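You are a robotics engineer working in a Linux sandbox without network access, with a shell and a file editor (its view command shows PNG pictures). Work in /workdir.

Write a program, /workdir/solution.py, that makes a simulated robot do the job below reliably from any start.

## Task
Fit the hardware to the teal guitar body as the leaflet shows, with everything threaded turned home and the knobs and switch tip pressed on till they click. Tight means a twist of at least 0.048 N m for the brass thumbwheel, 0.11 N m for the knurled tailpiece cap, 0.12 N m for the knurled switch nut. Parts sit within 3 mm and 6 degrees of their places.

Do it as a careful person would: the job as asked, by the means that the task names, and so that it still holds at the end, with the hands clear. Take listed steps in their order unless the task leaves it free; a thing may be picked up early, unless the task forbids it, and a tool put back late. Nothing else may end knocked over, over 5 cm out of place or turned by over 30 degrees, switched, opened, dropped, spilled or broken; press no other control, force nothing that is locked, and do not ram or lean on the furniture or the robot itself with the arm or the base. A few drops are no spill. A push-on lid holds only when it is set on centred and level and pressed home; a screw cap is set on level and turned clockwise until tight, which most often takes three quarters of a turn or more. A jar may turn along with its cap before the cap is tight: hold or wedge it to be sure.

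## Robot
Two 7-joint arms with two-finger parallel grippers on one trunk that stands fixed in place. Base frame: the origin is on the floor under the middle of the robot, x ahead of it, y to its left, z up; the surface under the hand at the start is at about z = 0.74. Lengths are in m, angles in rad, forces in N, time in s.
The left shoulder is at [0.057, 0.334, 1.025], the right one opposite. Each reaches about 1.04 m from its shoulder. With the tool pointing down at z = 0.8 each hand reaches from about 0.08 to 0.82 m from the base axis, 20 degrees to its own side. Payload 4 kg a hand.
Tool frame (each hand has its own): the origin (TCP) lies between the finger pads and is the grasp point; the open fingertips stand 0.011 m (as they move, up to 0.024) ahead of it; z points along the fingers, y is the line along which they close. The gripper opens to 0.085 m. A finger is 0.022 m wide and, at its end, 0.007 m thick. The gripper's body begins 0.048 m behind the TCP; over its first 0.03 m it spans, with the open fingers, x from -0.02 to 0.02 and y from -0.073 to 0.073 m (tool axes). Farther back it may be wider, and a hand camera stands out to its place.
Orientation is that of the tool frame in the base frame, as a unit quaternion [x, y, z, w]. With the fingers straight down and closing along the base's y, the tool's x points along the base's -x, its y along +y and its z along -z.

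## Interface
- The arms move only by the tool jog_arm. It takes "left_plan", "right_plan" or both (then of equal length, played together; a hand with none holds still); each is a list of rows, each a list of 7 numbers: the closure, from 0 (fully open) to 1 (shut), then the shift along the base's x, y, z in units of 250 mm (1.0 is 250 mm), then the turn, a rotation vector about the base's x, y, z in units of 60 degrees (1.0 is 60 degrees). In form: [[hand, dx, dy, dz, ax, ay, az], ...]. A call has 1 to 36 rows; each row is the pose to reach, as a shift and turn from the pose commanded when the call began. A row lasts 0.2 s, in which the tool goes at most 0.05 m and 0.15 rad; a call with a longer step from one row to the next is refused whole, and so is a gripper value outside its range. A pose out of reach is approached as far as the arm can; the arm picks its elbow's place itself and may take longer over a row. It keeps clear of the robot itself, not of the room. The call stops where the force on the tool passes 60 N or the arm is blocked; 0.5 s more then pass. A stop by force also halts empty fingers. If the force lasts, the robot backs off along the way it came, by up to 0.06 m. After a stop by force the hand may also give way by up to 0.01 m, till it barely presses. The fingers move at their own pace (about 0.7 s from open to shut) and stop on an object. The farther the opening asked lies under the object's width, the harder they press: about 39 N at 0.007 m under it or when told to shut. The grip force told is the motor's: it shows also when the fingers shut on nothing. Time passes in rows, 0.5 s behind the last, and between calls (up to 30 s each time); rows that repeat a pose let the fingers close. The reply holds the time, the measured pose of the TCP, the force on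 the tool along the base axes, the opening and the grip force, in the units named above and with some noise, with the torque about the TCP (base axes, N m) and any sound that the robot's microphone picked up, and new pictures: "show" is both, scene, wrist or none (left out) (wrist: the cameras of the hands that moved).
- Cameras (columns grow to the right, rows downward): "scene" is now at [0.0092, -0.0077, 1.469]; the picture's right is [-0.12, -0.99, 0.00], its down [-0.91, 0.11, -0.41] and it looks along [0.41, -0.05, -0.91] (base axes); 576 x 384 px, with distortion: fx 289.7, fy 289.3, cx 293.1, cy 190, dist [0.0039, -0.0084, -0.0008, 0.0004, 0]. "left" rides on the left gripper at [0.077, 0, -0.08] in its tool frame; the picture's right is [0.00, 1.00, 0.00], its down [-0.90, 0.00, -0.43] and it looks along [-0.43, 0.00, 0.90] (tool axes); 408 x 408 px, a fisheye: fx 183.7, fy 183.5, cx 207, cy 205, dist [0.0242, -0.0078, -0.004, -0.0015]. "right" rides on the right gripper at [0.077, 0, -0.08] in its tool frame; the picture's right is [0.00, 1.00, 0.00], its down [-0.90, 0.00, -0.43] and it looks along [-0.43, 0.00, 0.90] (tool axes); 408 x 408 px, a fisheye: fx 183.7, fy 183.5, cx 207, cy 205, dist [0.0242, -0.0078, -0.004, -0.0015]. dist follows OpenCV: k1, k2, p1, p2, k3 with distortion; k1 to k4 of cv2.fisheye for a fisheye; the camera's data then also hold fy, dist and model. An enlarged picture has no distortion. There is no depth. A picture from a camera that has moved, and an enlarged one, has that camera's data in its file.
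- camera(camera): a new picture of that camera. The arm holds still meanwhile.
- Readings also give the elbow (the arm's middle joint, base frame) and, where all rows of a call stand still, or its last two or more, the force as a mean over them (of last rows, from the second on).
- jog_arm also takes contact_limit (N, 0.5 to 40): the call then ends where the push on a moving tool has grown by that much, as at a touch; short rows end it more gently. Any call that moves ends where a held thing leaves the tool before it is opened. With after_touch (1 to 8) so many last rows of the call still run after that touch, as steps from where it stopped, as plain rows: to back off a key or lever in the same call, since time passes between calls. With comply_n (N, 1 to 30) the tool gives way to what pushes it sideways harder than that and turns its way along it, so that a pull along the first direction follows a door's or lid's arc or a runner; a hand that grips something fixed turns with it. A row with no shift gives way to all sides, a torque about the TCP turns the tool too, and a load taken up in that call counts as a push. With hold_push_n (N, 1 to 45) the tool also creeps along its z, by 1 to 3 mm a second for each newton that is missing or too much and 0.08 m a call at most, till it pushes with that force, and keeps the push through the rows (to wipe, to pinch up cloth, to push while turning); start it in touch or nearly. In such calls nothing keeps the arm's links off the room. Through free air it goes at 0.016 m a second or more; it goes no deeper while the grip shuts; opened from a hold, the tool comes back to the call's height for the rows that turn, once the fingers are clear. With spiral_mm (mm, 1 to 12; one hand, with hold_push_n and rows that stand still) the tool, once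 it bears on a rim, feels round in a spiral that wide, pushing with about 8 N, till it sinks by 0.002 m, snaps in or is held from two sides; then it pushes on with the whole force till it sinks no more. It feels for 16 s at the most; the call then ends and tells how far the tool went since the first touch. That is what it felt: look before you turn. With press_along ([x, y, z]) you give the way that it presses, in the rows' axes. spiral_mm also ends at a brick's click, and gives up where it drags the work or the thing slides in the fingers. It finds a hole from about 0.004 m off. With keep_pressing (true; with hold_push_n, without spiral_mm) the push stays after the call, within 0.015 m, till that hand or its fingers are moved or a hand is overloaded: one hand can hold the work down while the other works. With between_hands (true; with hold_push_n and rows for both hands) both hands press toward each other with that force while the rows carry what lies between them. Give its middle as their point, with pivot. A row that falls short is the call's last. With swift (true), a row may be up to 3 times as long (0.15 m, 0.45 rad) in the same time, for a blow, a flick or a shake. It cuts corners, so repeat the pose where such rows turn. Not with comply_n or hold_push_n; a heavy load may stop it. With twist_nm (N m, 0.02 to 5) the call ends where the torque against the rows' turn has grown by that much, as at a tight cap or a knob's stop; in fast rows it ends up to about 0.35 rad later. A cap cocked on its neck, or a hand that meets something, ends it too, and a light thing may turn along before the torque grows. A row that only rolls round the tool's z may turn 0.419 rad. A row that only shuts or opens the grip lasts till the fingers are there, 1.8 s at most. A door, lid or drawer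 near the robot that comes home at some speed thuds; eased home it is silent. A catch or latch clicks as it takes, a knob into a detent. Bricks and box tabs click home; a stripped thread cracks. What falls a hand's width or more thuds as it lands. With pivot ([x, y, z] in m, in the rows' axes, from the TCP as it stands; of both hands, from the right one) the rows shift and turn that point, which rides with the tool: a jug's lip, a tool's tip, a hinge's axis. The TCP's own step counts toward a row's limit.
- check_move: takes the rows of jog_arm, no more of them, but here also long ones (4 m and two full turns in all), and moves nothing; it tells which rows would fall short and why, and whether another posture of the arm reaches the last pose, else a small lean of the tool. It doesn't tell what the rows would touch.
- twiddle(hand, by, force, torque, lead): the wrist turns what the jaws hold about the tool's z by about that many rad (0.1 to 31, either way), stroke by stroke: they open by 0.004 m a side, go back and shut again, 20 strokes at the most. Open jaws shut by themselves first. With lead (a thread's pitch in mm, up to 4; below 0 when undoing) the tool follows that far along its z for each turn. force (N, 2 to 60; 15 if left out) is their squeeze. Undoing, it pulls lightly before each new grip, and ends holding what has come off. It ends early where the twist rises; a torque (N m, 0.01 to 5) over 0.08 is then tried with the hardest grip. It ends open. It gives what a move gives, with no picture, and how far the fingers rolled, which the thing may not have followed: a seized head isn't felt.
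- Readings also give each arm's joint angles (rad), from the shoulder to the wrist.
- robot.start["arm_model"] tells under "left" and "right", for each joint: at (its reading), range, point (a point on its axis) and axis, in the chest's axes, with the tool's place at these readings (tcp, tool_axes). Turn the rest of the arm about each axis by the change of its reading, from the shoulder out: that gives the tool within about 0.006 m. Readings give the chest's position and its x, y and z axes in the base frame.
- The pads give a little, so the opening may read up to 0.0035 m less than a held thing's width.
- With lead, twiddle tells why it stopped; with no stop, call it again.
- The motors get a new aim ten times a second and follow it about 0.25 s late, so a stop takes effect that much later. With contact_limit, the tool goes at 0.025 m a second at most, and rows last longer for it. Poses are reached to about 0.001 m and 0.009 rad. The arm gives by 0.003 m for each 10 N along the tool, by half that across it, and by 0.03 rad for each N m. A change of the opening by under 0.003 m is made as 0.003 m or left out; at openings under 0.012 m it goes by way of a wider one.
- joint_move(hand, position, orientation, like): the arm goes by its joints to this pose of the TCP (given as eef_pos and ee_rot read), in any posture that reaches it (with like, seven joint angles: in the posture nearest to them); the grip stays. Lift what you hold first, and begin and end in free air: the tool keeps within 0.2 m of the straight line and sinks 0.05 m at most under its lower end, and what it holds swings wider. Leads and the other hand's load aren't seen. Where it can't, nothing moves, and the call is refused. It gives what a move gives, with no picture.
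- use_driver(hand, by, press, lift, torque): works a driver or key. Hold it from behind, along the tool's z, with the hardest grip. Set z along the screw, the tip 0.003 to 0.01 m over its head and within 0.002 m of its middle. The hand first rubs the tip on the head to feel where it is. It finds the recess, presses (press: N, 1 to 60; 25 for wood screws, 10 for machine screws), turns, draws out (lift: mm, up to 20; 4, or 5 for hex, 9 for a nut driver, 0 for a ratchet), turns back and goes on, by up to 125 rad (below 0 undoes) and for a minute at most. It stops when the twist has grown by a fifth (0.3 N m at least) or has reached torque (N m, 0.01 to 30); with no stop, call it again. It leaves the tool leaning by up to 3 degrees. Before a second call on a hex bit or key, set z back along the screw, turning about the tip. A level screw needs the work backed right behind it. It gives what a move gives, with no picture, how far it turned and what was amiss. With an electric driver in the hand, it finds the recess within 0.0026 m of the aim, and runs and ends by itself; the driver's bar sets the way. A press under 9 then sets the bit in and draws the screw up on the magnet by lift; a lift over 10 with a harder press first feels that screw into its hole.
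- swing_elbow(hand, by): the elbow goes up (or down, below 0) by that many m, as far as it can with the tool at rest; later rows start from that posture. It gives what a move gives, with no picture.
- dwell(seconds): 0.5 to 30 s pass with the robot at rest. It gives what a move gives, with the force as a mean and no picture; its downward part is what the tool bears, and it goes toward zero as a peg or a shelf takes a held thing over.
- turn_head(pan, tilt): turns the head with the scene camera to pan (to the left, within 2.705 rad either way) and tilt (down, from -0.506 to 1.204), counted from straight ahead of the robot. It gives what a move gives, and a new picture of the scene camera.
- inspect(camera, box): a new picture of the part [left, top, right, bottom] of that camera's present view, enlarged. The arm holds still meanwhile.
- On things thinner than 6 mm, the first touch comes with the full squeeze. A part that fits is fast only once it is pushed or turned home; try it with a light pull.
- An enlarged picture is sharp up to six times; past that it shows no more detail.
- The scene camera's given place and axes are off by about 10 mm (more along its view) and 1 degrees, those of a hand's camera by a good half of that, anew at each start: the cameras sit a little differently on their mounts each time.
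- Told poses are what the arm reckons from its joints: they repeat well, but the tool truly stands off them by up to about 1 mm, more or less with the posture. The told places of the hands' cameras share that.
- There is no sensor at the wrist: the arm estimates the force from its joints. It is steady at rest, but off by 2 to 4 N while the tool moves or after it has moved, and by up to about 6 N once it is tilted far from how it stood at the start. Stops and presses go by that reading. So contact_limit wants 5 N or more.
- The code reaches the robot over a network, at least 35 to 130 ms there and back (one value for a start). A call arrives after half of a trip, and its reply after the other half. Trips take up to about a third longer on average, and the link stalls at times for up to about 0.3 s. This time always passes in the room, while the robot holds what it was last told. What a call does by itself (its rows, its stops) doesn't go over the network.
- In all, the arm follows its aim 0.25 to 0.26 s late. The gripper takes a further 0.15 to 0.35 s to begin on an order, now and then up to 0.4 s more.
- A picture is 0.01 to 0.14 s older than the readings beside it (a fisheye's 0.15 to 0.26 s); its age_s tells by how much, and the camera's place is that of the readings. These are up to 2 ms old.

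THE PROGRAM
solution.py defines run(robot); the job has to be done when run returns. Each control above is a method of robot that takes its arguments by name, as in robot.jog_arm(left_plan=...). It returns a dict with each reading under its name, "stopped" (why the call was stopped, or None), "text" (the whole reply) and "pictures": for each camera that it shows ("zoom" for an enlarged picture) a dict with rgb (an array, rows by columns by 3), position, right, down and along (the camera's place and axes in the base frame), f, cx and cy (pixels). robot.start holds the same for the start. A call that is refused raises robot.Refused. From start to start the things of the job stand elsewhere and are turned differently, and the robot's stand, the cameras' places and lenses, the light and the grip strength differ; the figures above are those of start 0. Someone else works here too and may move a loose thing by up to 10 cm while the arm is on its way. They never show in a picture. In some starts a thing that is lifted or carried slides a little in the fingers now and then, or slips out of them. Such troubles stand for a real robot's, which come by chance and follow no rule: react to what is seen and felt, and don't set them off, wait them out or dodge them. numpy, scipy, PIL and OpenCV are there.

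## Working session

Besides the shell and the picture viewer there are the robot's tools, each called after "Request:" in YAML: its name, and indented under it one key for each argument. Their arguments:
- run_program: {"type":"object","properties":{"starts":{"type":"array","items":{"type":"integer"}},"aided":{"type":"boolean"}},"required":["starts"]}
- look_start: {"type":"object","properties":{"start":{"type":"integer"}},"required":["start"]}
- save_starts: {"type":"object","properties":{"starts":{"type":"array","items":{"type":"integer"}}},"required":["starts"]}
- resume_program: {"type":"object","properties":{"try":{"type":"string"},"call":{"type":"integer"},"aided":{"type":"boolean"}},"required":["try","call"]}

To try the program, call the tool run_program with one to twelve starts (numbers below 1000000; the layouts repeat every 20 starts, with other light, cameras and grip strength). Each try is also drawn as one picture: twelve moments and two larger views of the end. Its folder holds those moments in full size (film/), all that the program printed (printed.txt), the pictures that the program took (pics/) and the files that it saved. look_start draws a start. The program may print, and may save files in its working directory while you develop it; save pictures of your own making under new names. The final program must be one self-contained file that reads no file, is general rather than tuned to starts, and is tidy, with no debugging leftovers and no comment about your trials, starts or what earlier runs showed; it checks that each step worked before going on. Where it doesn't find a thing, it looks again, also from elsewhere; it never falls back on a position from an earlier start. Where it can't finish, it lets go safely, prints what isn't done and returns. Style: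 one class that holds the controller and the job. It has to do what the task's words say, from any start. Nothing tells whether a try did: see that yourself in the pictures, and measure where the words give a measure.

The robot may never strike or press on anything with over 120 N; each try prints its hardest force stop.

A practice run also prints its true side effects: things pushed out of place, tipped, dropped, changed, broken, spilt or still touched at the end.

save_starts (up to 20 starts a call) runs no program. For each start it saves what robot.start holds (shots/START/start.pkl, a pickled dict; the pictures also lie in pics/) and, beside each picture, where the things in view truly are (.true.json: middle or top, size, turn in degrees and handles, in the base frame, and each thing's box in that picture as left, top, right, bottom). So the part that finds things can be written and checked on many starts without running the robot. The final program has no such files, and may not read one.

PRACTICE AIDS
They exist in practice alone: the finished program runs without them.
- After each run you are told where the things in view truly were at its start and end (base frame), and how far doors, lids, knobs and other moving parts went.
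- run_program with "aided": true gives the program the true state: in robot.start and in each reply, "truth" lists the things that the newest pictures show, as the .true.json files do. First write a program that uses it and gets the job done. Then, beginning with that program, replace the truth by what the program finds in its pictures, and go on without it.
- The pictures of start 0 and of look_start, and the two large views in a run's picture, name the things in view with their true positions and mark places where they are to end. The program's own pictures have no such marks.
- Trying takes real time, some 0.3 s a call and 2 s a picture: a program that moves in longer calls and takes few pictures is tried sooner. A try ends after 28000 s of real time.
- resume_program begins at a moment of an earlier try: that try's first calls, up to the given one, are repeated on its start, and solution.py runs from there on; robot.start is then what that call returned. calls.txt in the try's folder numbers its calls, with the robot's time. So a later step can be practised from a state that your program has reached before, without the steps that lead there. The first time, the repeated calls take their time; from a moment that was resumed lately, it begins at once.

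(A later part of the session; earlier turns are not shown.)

```bash
cd /workdir && cat src/motion.py src/end.py devtail.py
```

```text
# ---------------------------------------------------------------- the arms and their holds

HANDS = ("left", "right")
SIDE = {"left": 1, "right": -1}
SHOULDER = {"left": np.array([57.0, 334.0, 1025.0]), "right": np.array([57.0, -334.0, 1025.0])}
UPPER_ARM, FOREARM, WRIST = 421.0, 314.0, 309.0
DOWN = spin(x=math.pi)
FULL_OPEN = 85.0
NUDGE = 20.0
CAMERA_MOUNT = shift(77, 0, -80) @ spin(y=-0.4451) @ spin(z=math.pi / 2)


def upright(p, yaw=0.0, lean=0.0):
    """The tool pointing down at p, its camera toward `yaw`; a lean above 0 brings the camera lower."""
    return placed(spin(z=yaw) @ spin(y=lean) @ DOWN, p)


def split_yaw(T):
    """A tool's yaw, and the turn that then tips it from straight down."""
    q = Rotation.from_matrix((T @ DOWN)[:3, :3]).as_quat()
    yaw = wrap(2 * math.atan2(q[2], q[3]))
    return yaw, turn_of(spin(z=-yaw) @ T @ DOWN)


def easy_yaw(hand, p):
    """The yaw that leaves the wrist's last joint in the middle of its range."""
    return heading(p - SHOULDER[hand]) - 0.3 * SIDE[hand]


def to_wrist(hand, T):
    return T[:3, 3] - WRIST * T[:3, 2] - SHOULDER[hand]


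def within_reach(hand, T, spare=0.0):
    """T, moved toward the shoulder or away from it till the arm is neither stretched out nor folded up."""
    reach = to_wrist(hand, T)
    least, most = (math.sqrt(max(stretch ** 2 - reach[2] ** 2, 0)) for stretch in (270 + spare, 730 - spare))
    return shift(*(reach[:2] * (np.clip(norm(reach[:2]), least, most) / norm(reach[:2]) - 1))) @ T


def strain(hand, T):
    """How awkward a pose of the tool is for the arm."""
    reach = to_wrist(hand, T)
    stretch = norm(reach)
    if not 275 < stretch < 726:
        return math.inf
    out = reach / stretch
    over = UP - out * out[2]
    cos = (stretch ** 2 + FOREARM ** 2 - UPPER_ARM ** 2) / (2 * stretch * FOREARM)
    forearm = (cos * out - math.sqrt(1 - cos ** 2) * over / norm(over)) @ T[:3, :3]
    bend, wound = math.acos(np.clip(forearm[2], -1, 1)), abs(wrap(heading(forearm) + 0.3 * SIDE[hand]))
    return (0.3 * max(stretch - 700, 0) + 0.05 * max(340 - stretch, 0) + 0.3 * wound + 8 * max(wound - 2.2, 0)
            + 12 * max(0.5 - bend, bend - 1.8, 0))


def righted(kind, T, up=UP):
    """The pose of a part that looks the same upside down, taken with its top toward `up`."""
    return T @ shift(z=kind.height) @ spin(x=math.pi) if kind.flips and T[:3, 2] @ up < 0 else T


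def landing(kind, in_hand, width):
    """How best to lean a hand that sets a part down: the way up in the tool's frame, the tilt left, and a cost."""
    axis, length = in_hand[:3, 2], in_hand[:3, 0] * (not kind.round)
    start = unit(length * length[2] - UP)
    slant, way = math.acos(np.clip(axis @ start, -1, 1)), unit(axis - start * (axis @ start) + (1e-6, 0, 0))
    turns = np.linspace(0, min(slant, np.interp(way[0], (-0.9, -0.3, 0.3, 0.9), (0.52, 0.95, 0.95, 1.19))), 18)
    ups = np.outer(np.cos(turns), start) + np.outer(np.sin(turns), way)
    leans = np.arccos(np.clip(-ups[:, 2], -1, 1))
    corners = gripper_boxes(width + 3)[:, list(np.ndindex(2, 2, 2)), np.arange(3)].reshape(-1, 3)
    falls = np.maximum((outline_of(kind, in_hand) @ ups.T).min(axis=0) - (corners @ ups.T).min(axis=0) + 0.5, 0)
    tilts = np.degrees(slant - turns)
    costs = np.where(tilts <= kind.rights, 3 * tilts / kind.rights, 14 + np.abs(tilts - 90) / 8) + 1.5 * leans + 1.2 * falls
    best = costs.argmin()
    return Record(up=ups[best], tilt=tilts[best], fall=falls[best], cost=costs[best])


def faces_of(kind):
    """The pairs of walls that the pads can take: the turn that faces them, their span, half sizes and middle height."""
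    (a, b), rise, middle = kind.half, (kind.wall[1] - kind.wall[0]) / 2, sum(kind.wall) / 2
    if kind.round:
        return [(spin(z=t), kind.span, (0, rise), middle) for t in np.arange(24) * math.pi / 12]
    faces = [(spin(z=t), kind.span, (a, rise), middle) for t in (0, math.pi)]
    faces += [(spin(x=t), kind.height - 0.3, (a, b), kind.height / 2) for t in (math.pi / 2, -math.pi / 2)]
    return faces + [(spin(z=t), 2 * a - 0.4, (b, rise), middle) for t in (math.pi / 2, -math.pi / 2) if a < 36]


def grasps_of(kind, T):
    """The ways to take a part from above, with their costs; a `direct` one lets it go straight to its place."""
    grasps = []
    for (face, span, halves, middle), quarter, pitch in itertools.product(faces_of(kind), range(4), (0, 12, -12, 24, -24, 36, -36)):
        base, lean = shift(z=middle) @ face @ spin(y=quarter * math.pi / 2), spin(y=math.radians(pitch))
        finger = lean @ shift(z=tip_reach(span)) @ DOWN
        across, deep = halves[::-1] if quarter % 2 else halves
        rise = (T @ base @ finger)[2, :3]
        if rise[2] > -0.75 or (quarter and abs(rise[1]) > (0.15 if kind.round else 0.5)):
            continue
        direct, best = base[2, 2] > 0.9 and abs(pitch) <= 24, kind.bite if base[2, 2] > 0.9 else 8
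        cost = 12 * abs(rise[1]) * kind.round + 2 * max(-rise[0], 0) + abs(pitch) / (5 if direct else 24) + 2.5 * (span > 60)
        for along in (x for x in (0, 2, -2, 4, -4, 7, -7, 16, -16) if abs(x) <= across + 7 and (abs(x) != 2 or quarter)):
            for bite in [best] + [b for b in (9, 7, 5, 4, 3, 2.2, 1.6) if b < best - 0.5]:
                hold = base @ shift(along, 0, deep - bite) @ finger
                price = cost + abs(along) / 8 + 0.5 * max(abs(along) - across, 0) + 0.3 * (best - bite) + 8 / bite - 8 / best
                price += 0 if direct else 10 + landing(kind, inverse(hold), span).cost
                grasps += [Record(tool=T @ hold, widths=(span + 2 * gap, span), direct=direct, cost=price + more)
                           for gap, more in ((5, 0), (2.2, 1.5))]
    return grasps


def between_pads(kind, T):
    """A part's pose in the tool's frame once the pads have squared and centred it."""
    middle, axes = middle_of(kind, T) * (1, 0, 1), T[:3, :3]
    if kind.round:
        turn = np.cross(axes[:, 2], axes[:, 2] * (1, 0, 1))
    else:
        face = axes[:, np.abs(axes[1]).argmax()]
        turn = np.cross(face, (0, np.sign(face[1]), 0))
    return placed(pose(turn=turn) @ T, middle) @ shift(z=-kind.height / 2)


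class Setback(Exception):
    """A step didn't come out as it should."""


class GuitarJob:
    """Drives the robot and does the job."""

    def __init__(self, robot):
        self.robot, self.state = robot, robot.start
        self.fisheye = {h: lens_of(robot.start["pictures"][h]) for h in HANDS}
        self.correction = {h: np.eye(4) for h in HANDS}
        self.bias = {h: np.zeros(3) for h in HANDS}
        self.aim = {h: self.tool(h) for h in HANDS}
        self.closure, self.held = dict.fromkeys(HANDS, 0.0), dict.fromkeys(HANDS)
        self.moved_at, self.clicks, self.working, self.cramped = -1.0, 0, set(HANDS), set()
        self.table = 740.0
        self.body, self.nudged = shift(470, 40, self.table + BODY_HEIGHT), np.zeros(3)
        self.boards, self.fixtures, self.mirages, self.dropped = {}, [], [], None
        self.seats = leaflet_steps()
        self.parts = [Record(kind=seat.kind, pose=None, last_pose=None, in_hand=None, sided=False, misses=0, searches=0) for seat in self.seats]

    # ------------------------------------------------------------ moving

    def call(self, name, **arguments):
        try:
            return getattr(self.robot, name)(**arguments)
        except self.robot.Refused as refusal:
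            raise Setback(f"the robot refused a call: {refusal}") from refusal

    def act(self, name, **arguments):
        self.state = self.call(name, **arguments)
        self.moved_at = self.state["time"]
        self.clicks += any(line.startswith("heard") and "snap" in line for line in self.state["text"].splitlines())
        self.note_reply(name)
        return self.state["stopped"]

    def rest(self, seconds=0.5):
        self.state = self.call("dwell", seconds=seconds)

    def tool(self, hand):
        T = shift(*(1000 * np.array(self.state[hand + "_eef_pos"]) + self.bias[hand]))
        T[:3, :3] = Rotation.from_quat(self.state[hand + "_ee_rot"]).as_matrix()
        return T

    def width(self, hand):
        return 1000 * self.state[hand + "_width"]

    def jog(self, hand, poses, closures=None, **options):
        """Plays poses as rows, which count from the pose last aimed at. Tells why it was stopped, if it was."""
        start = self.aim[hand]
        rows = [[closure, *((T[:3, 3] - start[:3, 3]) / 250), *(turn_of(T @ inverse(start)) * 3 / math.pi)]
                for T, closure in zip(poses, closures or [self.closure[hand]] * len(poses))]
        stopped = self.act("jog_arm", **{hand + "_plan": rows}, **options)
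        self.aim[hand] = self.tool(hand) if stopped else poses[-1]
        if stopped and self.held[hand] and not self.holding(hand):
            raise Setback(f"the {self.held[hand].kind.name} slipped out of the fingers")
        return stopped

    def feel(self, hand, goal, step=2.5, tries=3):
        """Goes straight toward a pose, slowly, till something pushes back. Tells how far short the tool stays.

        The force reading is rough, so a stop far short of the pose is believed only if the tool gets no farther.
        """
        start = self.aim[hand]
        way = goal[:3, 3] - start[:3, 3]
        count = min(max(math.ceil(norm(way) / step), math.ceil(norm(turn_of(goal @ inverse(start))) / 0.03), 1), 36)
        stopped = self.jog(hand, [between(start, goal, (i + 1) / count) for i in range(count)], contact_limit=6.0)
        short = float((goal[:3, 3] - self.tool(hand)[:3, 3]) @ unit(way))
        if stopped and "row's line" in stopped:
            self.aim[hand] = between(goal, start, short / max(norm(way), 1e-6))
        return self.feel(hand, goal, step, tries - 1) if tries > 1 and 3.5 < short < norm(way) - 1.5 else short

    def path(self, hand, goals, pace):
        """Eased rows through the goals, turning the way round that keeps the wrist off its stops."""
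        here = self.aim[hand]
        yaw, tip = split_yaw(here)
        wound = easy_yaw(hand, here[:3, 3]) - SIDE[hand] * self.state[hand + "_joint angles"][6]
        knots = [np.r_[here[:3, 3], wound + wrap(yaw - wound), tip]]
        for T in goals:
            yaw, tip = split_yaw(T)
            centre = knots[-1][3] if abs(wrap(yaw - knots[-1][3])) < 0.15 else easy_yaw(hand, T[:3, 3])
            knots.append(np.r_[T[:3, 3], centre + wrap(yaw - centre), tip])
        knots = np.array(knots)
        steps = np.diff(knots, axis=0)
        turns = np.abs(steps[:, 3]) + np.linalg.norm(steps[:, 4:], axis=1)
        marks = np.r_[0, np.cumsum(np.maximum(np.linalg.norm(steps[:, :3], axis=1) / (47 * pace), turns / 0.14) + 1e-6)]
        count = math.ceil(marks[-1] + 0.9) if marks[-1] > 0.3 else 1
        speeds = np.minimum(1, 0.55 * np.minimum(np.arange(count) + 1, count - np.arange(count)))
        along = np.cumsum(speeds) / speeds.sum() * marks[-1]
        rows = np.column_stack([np.interp(along, marks, column) for column in knots.T])
        return [placed(spin(z=row[3]) @ pose(turn=row[4:]) @ DOWN, row[:3]) for row in rows]

    def move(self, hand, *goals, pace=1.0):
        """Goes through free air."""
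        poses = self.path(hand, goals, pace)
        while poses:
            count = next((i for i, T in enumerate(poses[:36]) if norm(turn_of(T @ inverse(self.aim[hand]))) > 2.8), 36)
            stopped = self.jog(hand, poses[:count])
            if stopped:
                raise Setback(f"the {hand} arm was stopped: {stopped}")
            poses = poses[count:]
        miss = self.tool(hand) @ inverse(self.aim[hand])
        off = norm(self.tool(hand)[:3, 3] - self.aim[hand][:3, 3]) + 100 * norm(turn_of(miss))
        self.aim[hand] = between(self.aim[hand], self.tool(hand), 0.5 if off < 5 else 1)
        if off > 15:
            self.cramped.add(hand)
            raise Setback(f"the {hand} arm fell {off:.0f} mm short")

    def open_to(self, hand, width):
        """Sets the opening that the fingers take with the next move."""
        self.closure[hand] = float(np.clip(1 - width / FULL_OPEN, 0, 1))

    def grip(self, hand, width):
        self.open_to(hand, width)
        self.jog(hand, [self.aim[hand]])

    def holding(self, hand):
        part = self.held[hand]
        if part is None or self.state[hand + "_grasp_force"] < 1.2:
            return False
        return abs(self.width(hand) - part.span + (4.5 if part.kind is PAD else 0.3)) < 2.7

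    # ------------------------------------------------------------ keeping clear

    def prisms(self, skip):
        """What stands on the bench: outlines, their heights, and the extra berth that each is given."""
        found = [prism(outline_of_solids(BOARD, T)) for T in self.boards.values()] + self.fixtures
        found += [prism(outline_of_solids(CABINET, shift(*T[:3, 3]))) for hand, T in self.boards.items() if hand == "right"]
        found.append((apply(self.body, OUTLINE)[:, :2], self.body[2, 3], 3.0))
        found += [prism(outline_of_solids([s], self.body), 1.5) for s in FITTINGS]
        return found + [prism(outline_of(p.kind, p.pose)) for p in self.parts if p.pose is not None and p is not skip]

    def headroom(self, clouds, margins, skip=None):
        """For each margin, how high each cloud of points stands over whatever is on the bench within it."""
        spots = np.vstack(clouds)[:, :2]
        low, prisms, rooms = spots.min(axis=0), sorted(self.prisms(skip), key=lambda entry: entry[1]), []
        cells = [tuple(np.round(cloud[:, :2] - low).astype(int).T) for cloud in clouds]
        for margin in margins:
            relief = np.full(np.ceil(spots.max(axis=0) - low).astype(int) + 1, self.table, np.float32)
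            for outline, top, berth in prisms:
                corners = [np.int32((outline - low)[:, ::-1] * 8)]
                cv2.fillPoly(relief, corners, float(top), shift=3)
                cv2.polylines(relief, corners, True, float(top), max(int(2 * (margin + berth)), 1), shift=3)
            rooms.append([(cloud[:, 2] - relief[cell]).min() for cloud, cell in zip(clouds, cells)])
        return np.array(rooms)

    def bulk(self, hand):
        """Points on a hand and on what it holds, in the tool's frame."""
        held = self.held[hand]
        if held is None:
            return gripper_skin(FULL_OPEN * (1 - self.closure[hand]))
        return np.vstack([gripper_skin(held.span), outline_of(held.kind, held.in_hand)])

    def raised(self, hand, T, room, margin=8.0):
        """T, or as far above it as gives the hand and its load that much room below."""
        return shift(z=max(room - self.headroom([apply(T, self.bulk(hand))], [margin]).min(), 0)) @ T

    def travel(self, hand, goal):
        """Goes up, across and down to a pose, over all that stands on the way."""
        here, bulk = self.aim[hand], self.bulk(hand)
        floor = max(here[2, 3], goal[2, 3])
        ends = [placed(T, (*T[:2, 3], floor)) for T in (here, goal)]
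        clouds = [apply(T, bulk[::3]) for T in ends + self.path(hand, ends, 0.4)[::2] if abs(T[2, 3] - floor) < 1]
        far = norm(goal[:2, 3] - here[:2, 3]) > 130 or norm(turn_of(goal @ inverse(here))) > 0.2
        rise = max((25 if far else 10) - self.headroom(clouds, [20 if far else 6]).min(), 0)
        self.move(hand, *(within_reach(hand, shift(z=rise) @ T) for T in ends), goal)

    def carry(self, hand, goal):
        """Takes a held part to a pose, slowly and low over whatever it passes, so that it can't fall far."""
        here, bulk = self.aim[hand], self.bulk(hand)
        poses = [here] + [within_reach(hand, T, 3) for T in self.path(hand, [goal], 0.25)]
        spots = np.array([T[:3, 3] for T in poses])
        room = 13 + self.held[hand].kind.half[0] / 6
        needs = spots[:, 2] + room - self.headroom([apply(T, bulk) for T in poses], [14])[0]
        along = np.cumsum(np.r_[0, np.linalg.norm(np.diff(spots[:, :2], axis=0), axis=1) + 3])
        heights = (needs - 0.8 * np.abs(along - along[:, None])).max(axis=1)
        self.move(hand, *(within_reach(hand, placed(T, (*T[:2, 3], z))) for T, z in zip(poses, heights)), goal, pace=0.5)

    def back_off(self, hand, distance=25.0):
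        """Draws the hand back along its fingers, even if it has to be started twice."""
        goal = within_reach(hand, self.aim[hand] @ shift(z=-distance))
        if self.jog(hand, self.path(hand, [goal], 0.25)):
            self.move(hand, goal, pace=0.25)

    def choose(self, hand, options, skip=None):
        """The cheapest of some poses of the tool in which the hand fits among the things, open as wide as each says."""
        for option in options:
            option.cost += strain(hand, option.tool)
        options, best = sorted(options, key=lambda option: option.cost), Record(cost=math.inf)
        skins = {widths: np.vstack([gripper_skin(w) for w in widths]) for widths in {option.widths for option in options}}
        while options and options[0].cost < best.cost:
            some, options = options[:80], options[80:]
            rooms = self.headroom([apply(option.tool, skins[option.widths]) for option in some], (0.5, 1.5, 3, 6), skip)
            cramp = np.array([[6], [3], [1], [0]]) + np.where(rooms > -1.2, 3 * np.maximum(-rooms, 0), np.inf)
            for option, cost in zip(some, cramp.min(axis=0)):
                option.cost += cost
            best = min([best] + some, key=lambda option: option.cost)
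        return best if best.cost < math.inf else None

    def park(self, hand):
        self.travel(hand, upright((380, self.body[1, 3] * 0.5 + SIDE[hand] * 440, self.table + 280)))
        self.working.discard(hand)

    def unwind(self, hand):
        """If an arm has got into an odd posture, takes it back into the one that it began in."""
        angles = self.state[hand + "_joint angles"]
        if hand in self.cramped or abs(angles[0]) > 2.2 or angles[5] < 0:
            spot = np.array([450, self.body[1, 3] * 0.5 + SIDE[hand] * 250, self.table + 300])
            high = within_reach(hand, placed(self.aim[hand], (*self.aim[hand][:2, 3], spot[2])), 20)
            self.jog(hand, self.path(hand, [high], 0.6))
            self.cramped.discard(hand)
            if self.tool(hand)[2, 3] > self.table + 200:
                orientation = Rotation.from_matrix(upright(spot, easy_yaw(hand, spot))[:3, :3]).as_quat()
                self.act("joint_move", hand=hand, position=(spot / 1000).tolist(), orientation=orientation.tolist(),
                         like=[*self.robot.start[hand + "_joint angles"][:6], 0.0])
                self.note("unwound", angles, self.state[hand + "_joint angles"])
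            self.aim[hand] = self.tool(hand)

    def take_turn(self, hand):
        """Gets the other hand out of the way."""
        for other in self.working - {hand}:
            self.park(other)
        self.working.add(hand)
        self.unwind(hand)


def run(robot):
    job = GuitarJob(robot)
    job.work()
    job.finish()


import pickle, time, traceback
np.set_printoptions(precision=2, suppress=True, linewidth=220)
LOG = open('log.txt', 'w'); T0 = time.time(); SHOWN = []; CALLS = [0]
def pack(v): return {k: (vars(x) if k == 'lens' else x) for k, x in vars(v).items() if k not in ('image', 'field')}
def _note(self, *words):
    text = ' '.join(f'{w:.2f}' if isinstance(w, float) else f'{w[0]:.2f} {w[1]}' if isinstance(w, tuple) and len(w) == 2 and isinstance(w[1], np.ndarray) else str(w) for w in words)
    print(f"[{self.state['time']:.0f}s {time.time() - T0:.0f}r #{CALLS[0]}]", text, file=LOG, flush=True)
def _show(self, tag, views, items):
    ims = []
    for v in views:
        im = np.ascontiguousarray(cv2.resize(v.rgb[:, :, ::-1], (408, 408)))
        for sol, T in items:
            for u in project(v.lens, apply(inverse(v.camera) @ T, sight(v, sol, T, step=2.0).points)) * 408 / np.array(v.lens.size):
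                if abs(u).max() < 1e4: cv2.circle(im, (int(u[0] * 8), int(u[1] * 8)), 4, (255, 0, 255), -1, cv2.LINE_AA, 3)
        ims.append(im)
    name = f"{len(SHOWN):03d}_{tag}"; SHOWN.append(name)
    cv2.imwrite(name + '.jpg', np.hstack(ims), [1, 88])
    pickle.dump(dict(views=[{**pack(v), 'rgb': cv2.imencode('.jpg', v.rgb, [1, 97, cv2.IMWRITE_JPEG_SAMPLING_FACTOR, cv2.IMWRITE_JPEG_SAMPLING_FACTOR_444])[1]} for v in views], poses=[T for _, T in items], job=snapshot(self)), open(name + '.pkl', 'wb'))
    self.note('  ->', name)
def snapshot(j):
    P = {id(p): i for i, p in enumerate(j.parts)}
    return dict(correction=j.correction, bias=j.bias, aim=j.aim, closure=j.closure, table=j.table, body=j.body, boards=j.boards, fixtures=j.fixtures, working=j.working, nudged=j.nudged,
        held={h: P.get(id(p)) for h, p in j.held.items()}, parts=[{k: v for k, v in vars(p).items() if k != 'kind'} for p in j.parts],
        seats=[(P.get(id(s.part)), s.fast, s.done) for s in j.seats], calls=CALLS[0], time=j.state['time'], mirages=[(k.name, s) for k, s in j.mirages])
def restore(j, d):
    for k in ('correction', 'bias', 'aim', 'closure', 'table', 'body', 'boards', 'fixtures', 'working', 'nudged'): setattr(j, k, d[k])
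    for p, v in zip(j.parts, d['parts']): vars(p).update(v)
    j.held = {h: None if i is None else j.parts[i] for h, i in d['held'].items()}
    for s, (i, fast, done) in zip(j.seats, d['seats']): s.part, s.fast, s.done = None if i is None else j.parts[i], fast, done
    return j
def _reply(self, name):
    lines = [l for l in self.state['text'].split('chest axes')[-1].split('\n')[1:] if l and 'so far' not in l and 'head pan' not in l and "force on the tool changed" not in l]
    if lines: self.note('   ', name, lines)
_call = GuitarJob.call
def _counted(self, name, **a):
    r = _call(self, name, **a); CALLS[0] += 1; return r
GuitarJob.note, GuitarJob.show, GuitarJob.note_reply, GuitarJob.call = _note, _show, _reply, _counted
```

```bash
cd /workdir && cat src/see.py src/grasp.py
```

```text
    # ------------------------------------------------------------ looking

    def camera(self, hand):
        return self.tool(hand) @ CAMERA_MOUNT @ inverse(self.correction[hand])

    def look(self, hand, points=None, margin=8.0):
        """A picture from a hand's camera at rest, enlarged to the points if any are given."""
        if self.state["time"] - self.moved_at < 0.4:
            self.rest()
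        if points is None:
            picture = self.call("camera", camera=hand)["pictures"][hand]
        else:
            seen, size = apply(inverse(self.camera(hand)), np.atleast_2d(points)), np.array(self.fisheye[hand].size)
            pixels = np.clip(project(self.fisheye[hand], seen), 0, size)
            pad = margin * self.fisheye[hand].fx / np.linalg.norm(seen, axis=1).min()
            half = np.clip(np.ptp(pixels, axis=0).max() / 2 + pad, 34, 140)
            middle = np.clip((pixels.min(axis=0) + pixels.max(axis=0)) / 2, half, size - half)
            box = [int(round(v)) for v in (*(middle - half), *(middle + half))]
            picture = self.call("inspect", camera=hand, box=box)["pictures"]["zoom"]
        image, grain = prepare(picture["rgb"])
        told = camera_pose(picture)
        tool = told @ inverse(CAMERA_MOUNT)
        change = tool[:3, 3] - self.tool(hand)[:3, 3]
        self.bias[hand] += change
        self.aim[hand] = shift(*change) @ self.aim[hand]
        return Record(stop=self.moved_at, told=told, tool=tool, camera=told @ inverse(self.correction[hand]),
                      width=self.width(hand), lens=lens_of(picture), rgb=picture["rgb"], image=image, grain=grain)

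    def station(self, hand, eye, yaw=0.0, lean=0.0):
        """Takes a hand's camera to `eye`, or as near as there is reach and room."""
        T = upright((0, 0, 0), yaw, lean)
        T = within_reach(hand, placed(T, np.array(eye, float) - apply(T, CAMERA_MOUNT[:3, 3])), 30)
        self.travel(hand, within_reach(hand, self.raised(hand, T, 15), 10))

    def views_round(self, hand, points, yaw, margin=8.0):
        """Enlarged views of some points from two places, the tool pointing down with that yaw."""
        middle, views = (points.min(axis=0) + points.max(axis=0)) / 2, []
        for offset in ((-28, 50, 190), (12, -50, 190)):
            self.station(hand, middle + apply(spin(z=yaw), offset), yaw)
            views.append(self.look(hand, points, margin))
        return views

    def glimpse_body(self, view):
        """Lays the body's outline over what is teal in a wide picture: its pose and how well it fits."""
        cell, camera = 4.0, view.camera
        x, y = np.meshgrid(np.arange(100, 1000, cell), np.arange(-600, 600, cell), indexing="ij")
        pixels = project(view.lens, apply(inverse(camera), np.dstack([x, y, np.full(x.shape, self.table + 38)])))
        r, g, b = (sample(view.image, pixels) + 3).transpose(2, 0, 1)
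        teal = np.clip((g / r - 1.15) / 0.25, 0, 1) * (b < 1.2 * g) * in_frame(view.lens, pixels)
        best = 0.0, None
        for yaw in np.radians(np.arange(0, 360, 3)):
            corners = apply(spin(z=yaw), OUTLINE)[:, 1::-1] / cell + 65
            shape = cv2.fillPoly(np.zeros((131, 131), np.float32), [np.int32(corners * 16)], 1.0, shift=4)
            template = (2 * shape - cv2.dilate(shape, np.ones((11, 11), np.uint8))) / shape.sum()
            match = cv2.filter2D(teal.astype(np.float32), -1, template, borderType=cv2.BORDER_CONSTANT)
            i = np.unravel_index(match.argmax(), match.shape)
            if match[i] > best[0]:
                best = match[i], shift(x[i], y[i], self.table + BODY_HEIGHT) @ spin(z=yaw)
        return best

    def find_body(self, hand):
        for eye in ((480, 40, 1150), (420, 200, 1180), (420, -120, 1180), (620, 40, 1180)):
            self.station(hand, eye)
            share, T = self.glimpse_body(self.look(hand))
            if share > 0.55:
                return self.move_body(T)
        raise Setback("the guitar body wasn't found")

    def calibrate(self, hand):
        """Finds how the camera truly sits on the hand, from its own fingers and from the body's fittings."""
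        fingers, views = [], []
        stops = (((55, -60, 230), 0.0, 85), ((110, 110, 290), 0.0, 50), ((-20, 50, 200), -0.9 * SIDE[hand], 16))
        for i, (eye, yaw, width) in enumerate(stops):
            self.open_to(hand, width)
            self.station(hand, apply(self.body, eye), yaw)
            self.rest(1.0)
            points, tangents = finger_edges(self.width(hand))
            view = self.look(hand, apply(self.tool(hand), points), 12)
            fingers.append(Record(view=view, points=points, tangents=tangents, chain=["camera", inverse(CAMERA_MOUNT)]))
            for x, y, half in ((0, -105, 72), (-40, 5, 72), (-45, 122, 82)):
                views.append((self.look(hand, apply(self.body, (x, y, 0)), half), f"stop {i}"))
        priors = {"camera": (np.eye(4), [8] * 3 + [0.012] * 3)}
        found = {"camera": best_move(fingers, {"camera": np.eye(4)}, "camera", [np.eye(4)], lattice(15, 15, 18, 1.5), 1.0)}
        found = adjust(fingers, found, priors, (2, 1.5, 1, 0.7, 0.5))
        self.correction[hand] = found["camera"]

        def sightings():
            for view, _ in views:
                view.camera = view.told @ inverse(found["camera"])
            seen = [sight(view, BODY, found["body"], step=2.0) for view, _ in views]
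            for s, (view, stop) in zip(seen, views):
                s.chain = ["camera", inverse(view.told), stop, "body"]
            return seen

        found.update({stop: np.eye(4) for _, stop in views}, body=self.body)
        turns = [spin(z=a) for a in np.radians(np.arange(-4.5, 4.6, 1.5))]
        found["body"] = best_move(sightings(), found, "body", turns, lattice(15, 15, 6, 3.0), 2.0)
        priors["body"] = (found["body"], [5, 5, 5, 1e-4, 1e-4, 0.05])
        found = adjust(fingers + sightings(), found, priors, (5, 4, 3, 2, 2, 1.5))
        priors.update({stop: (np.eye(4), [0.1] * 3 + [1e-6] * 3) for _, stop in views})
        seen = sightings()
        found = adjust(fingers + seen, found, priors, (1.5, 1, 0.7, 0.5, 0.5))
        self.note("calibrated", hand, twist_of(found["camera"]) * [1, 1, 1, 200, 200, 200], twist_of(found["body"]), support(fingers, found), support(seen, found), [found[f"stop {i}"][:3, 3] for i in range(3)])
        if min(support(fingers, found), support(seen, found)) < 0.35:
            raise Setback(f"the {hand} camera couldn't be calibrated")
        self.correction[hand], self.body = found["camera"], found["body"]
        self.table = self.body[2, 3] - BODY_HEIGHT

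    def move_body(self, T):
        """Takes a new pose for the body, and for all that is fitted to it."""
        for seat in self.seats:
            if seat.part:
                seat.part.pose = T @ inverse(self.body) @ seat.part.pose
        self.body = T

    def fitted(self, skip=None):
        return [(seat.kind.solids, seat.part.pose) for seat in self.seats if seat.part and seat is not skip]

    def fit_body(self, views, spot, radius, search, others=()):
        """The body's pose as the things round one spot on it give it, and how well the views bear it out."""
        centre = self.body @ shift(*spot[:2])
        things = [(BODY, self.body)] + (self.fitted() if radius > 100 else [])

        def sightings(at):
            moved = at @ inverse(centre)
            covers = [(solids, moved @ T) for solids, T in self.fitted()]
            seen = []
            for view, (solids, T) in itertools.product(views, things):
                s = sight(view, solids, moved @ T, ("body", inverse(centre) @ T), 1.0 + radius // 100,
                          [*others, *covers] if solids is BODY else [*others, (BODY, moved @ self.body)])
                near = np.linalg.norm(apply(inverse(centre) @ T, s.points)[:, :2], axis=1) < radius
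                s.points, s.tangents = s.points[near], s.tangents[near]
                seen.append(s)
            return seen

        seen, coarse = sightings(centre), search > 8
        turns = [spin(z=a) for a in np.radians(np.arange(-4.5, 4.6, 1.5) if coarse else [0])]
        start = best_move(seen, {"body": centre}, "body", turns, lattice(search, search, 0, 2 if coarse else 0.5), 1.5 if coarse else 0.3)
        priors = {"body": (start, [3, 3, 0.7, 1e-5, 1e-5, 0.03 if coarse else 0.003])}
        found = adjust(seen, {"body": start}, priors, (3, 2, 1.5) if coarse else (1.5, 1))
        seen = sightings(found["body"])
        found = adjust(seen, found, priors, (1, 0.7, 0.5))
        return found["body"] @ inverse(centre) @ self.body, support(seen, found)

    def refind_body(self, hand):
        self.find_body(hand)
        views = []
        for eye in ((55, -60, 290), (20, 90, 290)):
            self.station(hand, apply(self.body, eye))
            views += [self.look(hand, apply(self.body, (-30, y, 0)), 105) for y in (-70, 100)]
        body, fit = self.fit_body(views, np.zeros(2), 250, 16)
        self.note("body refound", twist_of(body), fit)
        self.show("body", views, [(BODY, body)])
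        if fit < 0.3:
            raise Setback("the guitar body wasn't made out")
        self.move_body(body)

    def survey(self, hand, low, high, height=370.0):
        """Enlarged pictures of a rectangle of the bench from three places above it."""
        counts = np.ceil((high - low) / 175 - 0.05).astype(int)
        size, views = (high - low) / counts, []
        for offset in ((0.055, -0.26), (0.055, 0.26), (-0.16, 0)):
            self.station(hand, (*((low + high) / 2 + height * np.array(offset)), self.table + height))
            for cell in np.ndindex(*counts):
                corners = [(*(low + size * np.add(cell, c)), self.table + 12) for c in np.ndindex(2, 2)]
                views.append(self.look(hand, corners, 3))
        return views

    def side_of(self, hand):
        """The stretch of bench beside the body that holds a hand's parts."""
        near, far = (200, 510) if hand == "left" else (-545, -215)
        return self.body[:2, 3] + (-200, near), self.body[:2, 3] + (315, far)

    def floors(self, spot=None):
        over_body = spot is not None and beyond_rim(self.body, spot) < 130
        return [self.table, self.table + BOARD_HEIGHT] + [self.body[2, 3]] * over_body

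    def possible(self, kind, T):
        """Whether a part could be there: borne by something, in nothing else, and not taken for one there before."""
        filling, middle = filling_of(kind, T), middle_of(kind, T)
        taken = inside(BODY, apply(inverse(self.body), filling), 0.5) * 2.5
        for part in self.parts:
            if part.pose is not None:
                taken += inside(part.kind.solids, apply(inverse(part.pose), filling), 0.5)
        errors = sum(other is kind and norm(middle - spot) < 5 for other, spot in self.mirages)
        return taken.mean() < 0.25 and errors < 2 and self.headroom([outline_of(kind, T)], [3]).min() < 11

    def as_it_fell(self, part, T):
        """Which way up a part is that looks the same either way, judging by the way in which it has toppled."""
        if part.sided:
            axis = part.last_pose[:3, 2]
            return righted(part.kind, T, axis - 0.05 * UP * (axis @ (middle_of(part.kind, T) - middle_of(part.kind, part.last_pose))))
        return righted(part.kind, T, UP + 0.3 * unit(T[:3, 3] - self.boards[part.kind.hand][:3, 3]))

    def seek(self, chart, views, parts, floors, effort=0, least=0.38):
        """Gives those parts their poses that a survey shows."""
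        for found in find_parts(chart, views, [part.kind for part in parts], floors, self.possible, effort, least):
            part = next(part for part in parts if part.kind is found.kind and part.pose is None)
            part.pose = self.as_it_fell(part, found.pose)
            self.note("found", part.kind.name, middle_of(part.kind, part.pose), "tilt", math.degrees(tilt_of(part.pose)), "fit", found.support, "effort", effort)

    def take_stock(self, hand):
        """Finds the board, the parts and the rag on one side."""
        low, high = self.side_of(hand)
        self.open_to(hand, FULL_OPEN)
        views = self.survey(hand, low, high)
        chart = chart_of(views, low - 15, high + 15, self.table + 14)
        board, fit = find_board(chart, views, self.table)
        if fit < 0.3:
            raise Setback(f"the {hand} board wasn't found")
        self.boards[hand] = placed(board, (*board[:2, 3], self.table))
        self.fixtures += find_rag(views, low, high + (150, 0), self.table)
        self.seek(chart, views, [part for part in self.parts if part.kind.hand == hand and part.pose is None], self.floors())
        self.show("stock", views, [(p.kind.solids, p.pose) for p in self.parts if p.pose is not None and p.kind.hand == hand])

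    def search(self, hand, part):
        """Looks for a part round where it was last seen, then farther, then all over; less fussily each time."""
        centre, height = self.body[:2, 3], 370 - 30 * (part.misses % 3)
        areas = [(*self.side_of(hand), height, 1), (centre + (-200, -20), centre + (230, 230), height, 1),
                 (centre + (-200, -230), centre + (230, 20), height, 1)]
        if part.last_pose is not None:
            spot = middle_of(part.kind, part.last_pose)[:2]
            areas = [(spot - r, spot + r, h, 2) for r, h in ((85, 270), (170, 340))] + areas
        self.open_to(hand, FULL_OPEN)
        for low, high, height, most in areas:
            views = self.survey(hand, low, high, height)
            chart = chart_of(views, low - 15, high + 15, self.table + 14)
            for effort in range(1, most + 1):
                if part.pose is None:
                    self.seek(chart, views, [part], self.floors((low + high) / 2), effort, max(0.63 - 0.08 * part.searches, 0.38))
            self.show("search", views, [(part.kind.solids, part.pose)] * (part.pose is not None))
            if part.pose is not None:
                return
        part.misses += 1
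        part.searches += 1
        raise Setback(f"the {part.kind.name} wasn't found")

    # ------------------------------------------------------------ picking up and setting down

    def plan_grasp(self, hand, part):
        return self.choose(hand, grasps_of(part.kind, part.pose), part)

    def lose(self, part):
        if part.pose is not None:
            part.last_pose = part.pose
        part.pose = None

    def locate(self, part, views, search):
        """Brings a loose part's pose up to date from close views, or gives it up as lost."""
        kind, floors = part.kind, floors_for(part.kind, self.floors(part.pose[:3, 3]))
        centre = shift(*middle_of(kind, part.pose))
        link = inverse(centre) @ part.pose
        seen = [sight(view, kind.solids, part.pose, ("thing", link), 2.0) for view in views]
        turns = [spin(z=a) for a in np.radians(np.arange(-12, 13, 3) if tilt_of(link) > 0.3 or not kind.round else [0])]
        moved = best_move(seen, {"thing": centre}, "thing", turns, lattice(search, search, 2, 1.0), 0.8) @ link
        near = [z for z in floors if abs(z - outline_of(kind, part.pose)[:, 2].min()) < 12] or floors
        others = [(p.kind.solids, p.pose) for p in self.parts if p is not part and p.pose is not None
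                  and norm(p.pose[:3, 3] - centre[:3, 3]) < kind.half[0] + p.kind.half[0] + 5]
        pose, fit = max((settle(kind, T, views, near, others) for T in (part.pose, moved)), key=lambda found: found[1])
        self.note("examined", kind.name, middle_of(kind, pose), middle_of(kind, pose) - centre[:3, 3], "tilt", math.degrees(tilt_of(pose)), "fit", fit, "colour", off_colour(kind, colour_of(kind, pose, views)))
        self.show("examine", views, [(kind.solids, pose)])
        fit -= 0.25 * off_colour(kind, colour_of(kind, pose, views))
        if fit < max(0.62 - 0.06 * part.searches, 0.45):
            self.mirages.append((kind, centre[:3, 3]))
            part.misses += 1
            self.lose(part)
            raise Setback(f"the {kind.name} isn't where it was expected")
        part.last_pose = part.pose if part.sided else part.last_pose
        part.pose = self.as_it_fell(part, pose)

    def pick(self, hand, part):
        """Takes up a loose part. Tells whether it is held so that it can go straight to its place."""
        kind = part.kind
        grasp = self.plan_grasp(hand, part)
        yaw = split_yaw(grasp.tool)[0] if grasp and part.misses % 2 == 0 else easy_yaw(hand, part.pose[:3, 3]) + 0.8 * math.sin(2 * part.misses)
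        self.open_to(hand, grasp.widths[0] if grasp else FULL_OPEN)
        views = self.views_round(hand, outline_of(kind, part.pose), yaw, 12)
        self.locate(part, views, 9)
        grasp = self.plan_grasp(hand, part)
        if grasp is None:
            self.make_room(hand, part)
            raise Setback(f"there was no room for the fingers at the {kind.name}")
        self.open_to(hand, grasp.widths[0])
        depth = tip_reach(grasp.widths[1]) - outline_of(kind, inverse(grasp.tool) @ part.pose)[:, 2].min()
        self.travel(hand, self.raised(hand, grasp.tool @ shift(z=-depth - 7), 3, 2))
        views = [self.look(hand, outline_of(kind, part.pose), 10)]
        pose, fit = max((fit_part(kind, part.pose, views, STEADY, (reach, reach * 0.7, 1.2, 0.7, 0.5)) for reach in (1.5, 3.5)),
                        key=lambda found: found[1])
        self.note("hover", middle_of(kind, pose) - middle_of(kind, part.pose), "fit", fit, "yaw, tip", split_yaw(grasp.tool), "cost", grasp.cost, grasp.widths, grasp.direct, "depth", depth)
        self.show("hover", views[-1:], [(kind.solids, pose)])
        if fit < 0.45:
            part.misses += 1
            if fit < 0.25:
                self.lose(part)
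            raise Setback(f"the {kind.name} has moved")
        goal, part.pose = pose @ inverse(part.pose) @ grasp.tool, pose
        short = self.feel(hand, goal, 4)
        if short > max(min(depth / 3, 3), 1.8):
            part.misses += 1
            raise Setback(f"the fingers met something above the {kind.name}")
        self.grip(hand, 0)
        self.note("gripped", self.width(hand), self.state[hand + "_grasp_force"], "short", short, twist_of(inverse(goal) @ self.tool(hand)) * [1, 1, 1, 57, 57, 57])
        part.in_hand, part.span = between_pads(kind, inverse(self.tool(hand)) @ pose), grasp.widths[1]
        self.held[hand], part.pose, part.last_pose = part, None, pose
        if not self.holding(hand):
            part.misses += 1
            raise Setback(f"the fingers missed the {kind.name}")
        if abs(middle_of(kind, pose)[2] - kind.height / 2 - self.table - BOARD_HEIGHT - STAND_HEIGHT) < 2 and kind.height < 7:
            self.fixtures.append(prism(apply(pose, kind.outline * (0.8, 0.8, 0))))
        self.move(hand, shift(z=10) @ self.aim[hand], pace=0.2)
        return grasp.direct

    def fit_held(self, hand, view):
        """Finds how a part truly sits in the fingers. Tells how far that is from what was thought."""
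        part = self.held[hand]
        kind, centre = part.kind, shift(*middle_of(part.kind, part.in_hand))
        link, solids = inverse(centre) @ part.in_hand, kind.solids
        if kind is PAD:
            solids = [block(*np.where(np.abs(part.in_hand[1, :2]) > 0.7, view.width / 2, kind.half), 0.5, 0, kind.wall[1])]

        def sighting(at):
            return [sight(view, solids, view.tool @ at @ link, (view.tool, "held", link), 1.0)]

        def fitted(start, spread):
            found = {"held": start}
            for reaches in ((2, 1.5), (1, 0.7, 0.5)):
                seen = sighting(found["held"])
                found = adjust(seen, found, {"held": (start, np.array(spread))}, reaches)
            return found["held"] @ link, support(seen, found)

        yaw = 1e-4 if kind.round else 0.005
        in_hand, fit = fitted(centre, [1, 0.3, 0.3, 0.003, 0.02, yaw])
        turns = [spin(y=a) for a in np.radians(np.arange(-40, 41, 5 if kind.round else 2.5))]
        slid = best_move(sighting(centre), {"held": centre}, "held", turns, lattice(14, 0, 10, 1.0), 0.6)
        slid, slid_fit = fitted(slid, [3, 0.5, 3, 0.01, 0.1, 2 * yaw])
        self.note("in hand", middle_of(kind, in_hand) - centre[:3, 3], np.degrees(turn_of(in_hand @ inverse(part.in_hand))), fit, "| slid", middle_of(kind, slid) - centre[:3, 3], np.degrees(turn_of(slid @ inverse(part.in_hand))), slid_fit, "w", self.width(hand))
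        if slid_fit > fit + 0.06 + 0.25 * norm(turn_of(slid @ inverse(in_hand))):
            in_hand, fit = slid, slid_fit
        self.show("held", [view], [(solids, view.tool @ in_hand)])
        if fit < 0.45:
            raise Setback(f"the {kind.name} wasn't made out in the fingers")
        change = np.linalg.norm(outline_of(kind, in_hand) - outline_of(kind, part.in_hand), axis=1).max()
        part.in_hand = in_hand
        return change

    def let_go(self, hand, gap=4.0):
        part = self.held[hand]
        part.pose = self.tool(hand) @ part.in_hand
        self.grip(hand, part.span + 2 * gap)
        self.held[hand] = None
        self.back_off(hand)

    def set_down(self, hand):
        """Puts the held part on a free spot of its board, as nearly upright as the hand can lean."""
        part, board = self.held[hand], self.boards[hand]
        kind, floor = part.kind, board[2, 3] + BOARD_HEIGHT
        plan = landing(kind, part.in_hand, part.span)
        turn = np.cross(plan.up, -UP)
        level = DOWN @ pose(turn=turn * math.acos(-plan.up[2]) / max(norm(turn), 1e-9))
        lying = level @ part.in_hand
        level = shift(*-middle_of(kind, lying)[:2], plan.fall - outline_of(kind, lying)[:, 2].min()) @ level
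        spots = apply(board, lattice(120, 60, 0, 20.0) + (0, 0, BOARD_HEIGHT + 1))
        free = (self.headroom(list(spots[:, None]), kind.half[0] + np.arange(5, 50, 10)) > 0).sum(axis=0)
        costs = 3.0 * (5 - free) + 30 * (free == 0) + np.linalg.norm(spots - board[:3, 3], axis=1) / 60
        options = []
        for i, yaw in itertools.product(costs.argsort()[:16], np.arange(24) * math.pi / 12):
            tool = shift(*spots[i, :2], floor) @ spin(z=yaw) @ level
            turned = abs(wrap(heading((tool @ part.in_hand)[:3, 2]) - easy_yaw(hand, spots[i])))
            options.append(Record(tool=tool, widths=(part.span + 3,), cost=costs[i] + 2 * turned * (plan.tilt > kind.rights)))
        spot = self.choose(hand, options)
        if spot is None:
            raise Setback(f"there is no room to set the {kind.name} down")
        self.note("setting down", kind.name, "lean", math.degrees(math.acos(-plan.up[2])), "tilt", plan.tilt, "fall", plan.fall, "yaw, tip", split_yaw(spot.tool), spot.tool[:3, 3], "cost", spot.cost)
        self.carry(hand, self.raised(hand, shift(z=12) @ spot.tool, 8, 2))
        short = self.feel(hand, shift(z=-1.5) @ spot.tool, 2)
        self.note("touched down", short, self.state[hand + "_joint angles"], self.width(hand))
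        self.let_go(hand, 1.6 if abs(plan.up[1]) > 0.3 else 4)
        tilt = 0 if plan.tilt <= kind.rights else min(kind.rests, key=lambda rest: abs(rest - plan.tilt))
        part.pose = part.last_pose = lying_level(kind, part.pose, tilt, floor)

    def nudge_body(self, hand, spot, way):
        """Slides the body a little, pushing with the sides of the open fingers on its rim at a spot."""
        tips = (*spot[:2], self.table + 29 + tip_reach(50))
        options = [Record(tool=upright(tips - gap * way, heading(side * way)), widths=(50,), cost=gap / 4, gap=gap)
                   for side in (1, -1) for gap in (18, 22, 26)]
        start = self.choose(hand, options)
        if start is not None:
            self.open_to(hand, 50)
            self.travel(hand, self.raised(hand, start.tool, 5, 14))
            self.move(hand, start.tool, pace=0.2)
            self.move(hand, shift(*(start.gap - 11 + NUDGE) * way) @ start.tool, pace=0.06)
            self.note("nudged", self.state[hand + "_ft_force"], start.gap)
            self.nudged += NUDGE * way
            self.move_body(shift(*NUDGE * way) @ self.body)
            self.move(hand, start.tool, pace=0.3)
            self.refind_body(hand)

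    def make_room(self, hand, part):
        """Shifts what crowds a part: the body if that is right beside it, else the nearest loose neighbour."""
        middle = middle_of(part.kind, part.pose)
        way = (self.body[:3, 3] - middle) * (1, 1, 0)
        way /= norm(way)
        if 0 < beyond_rim(self.body, middle) < 32 and norm(self.nudged + NUDGE * way) < 1.6 * NUDGE:
            rim = next(spot for spot in middle + np.outer(np.arange(500), way) if beyond_rim(self.body, spot) < 0)
            return self.nudge_body(hand, rim, way)
        part.misses += 1
        for other in sorted(self.loose(), key=lambda p: math.inf if p.pose is None else norm(p.pose[:3, 3] - middle)):
            if other is not part and other.pose is not None and norm(other.pose[:3, 3] - middle) < 40 + other.kind.half[0]:
                if self.plan_grasp(hand, other) and other.misses < 2:
                    other.misses += 1
                    self.pick(hand, other)
                    return self.set_down(hand)

    def loose(self):
        return [part for part in self.parts if not any(seat.part is part for seat in self.seats)]
```

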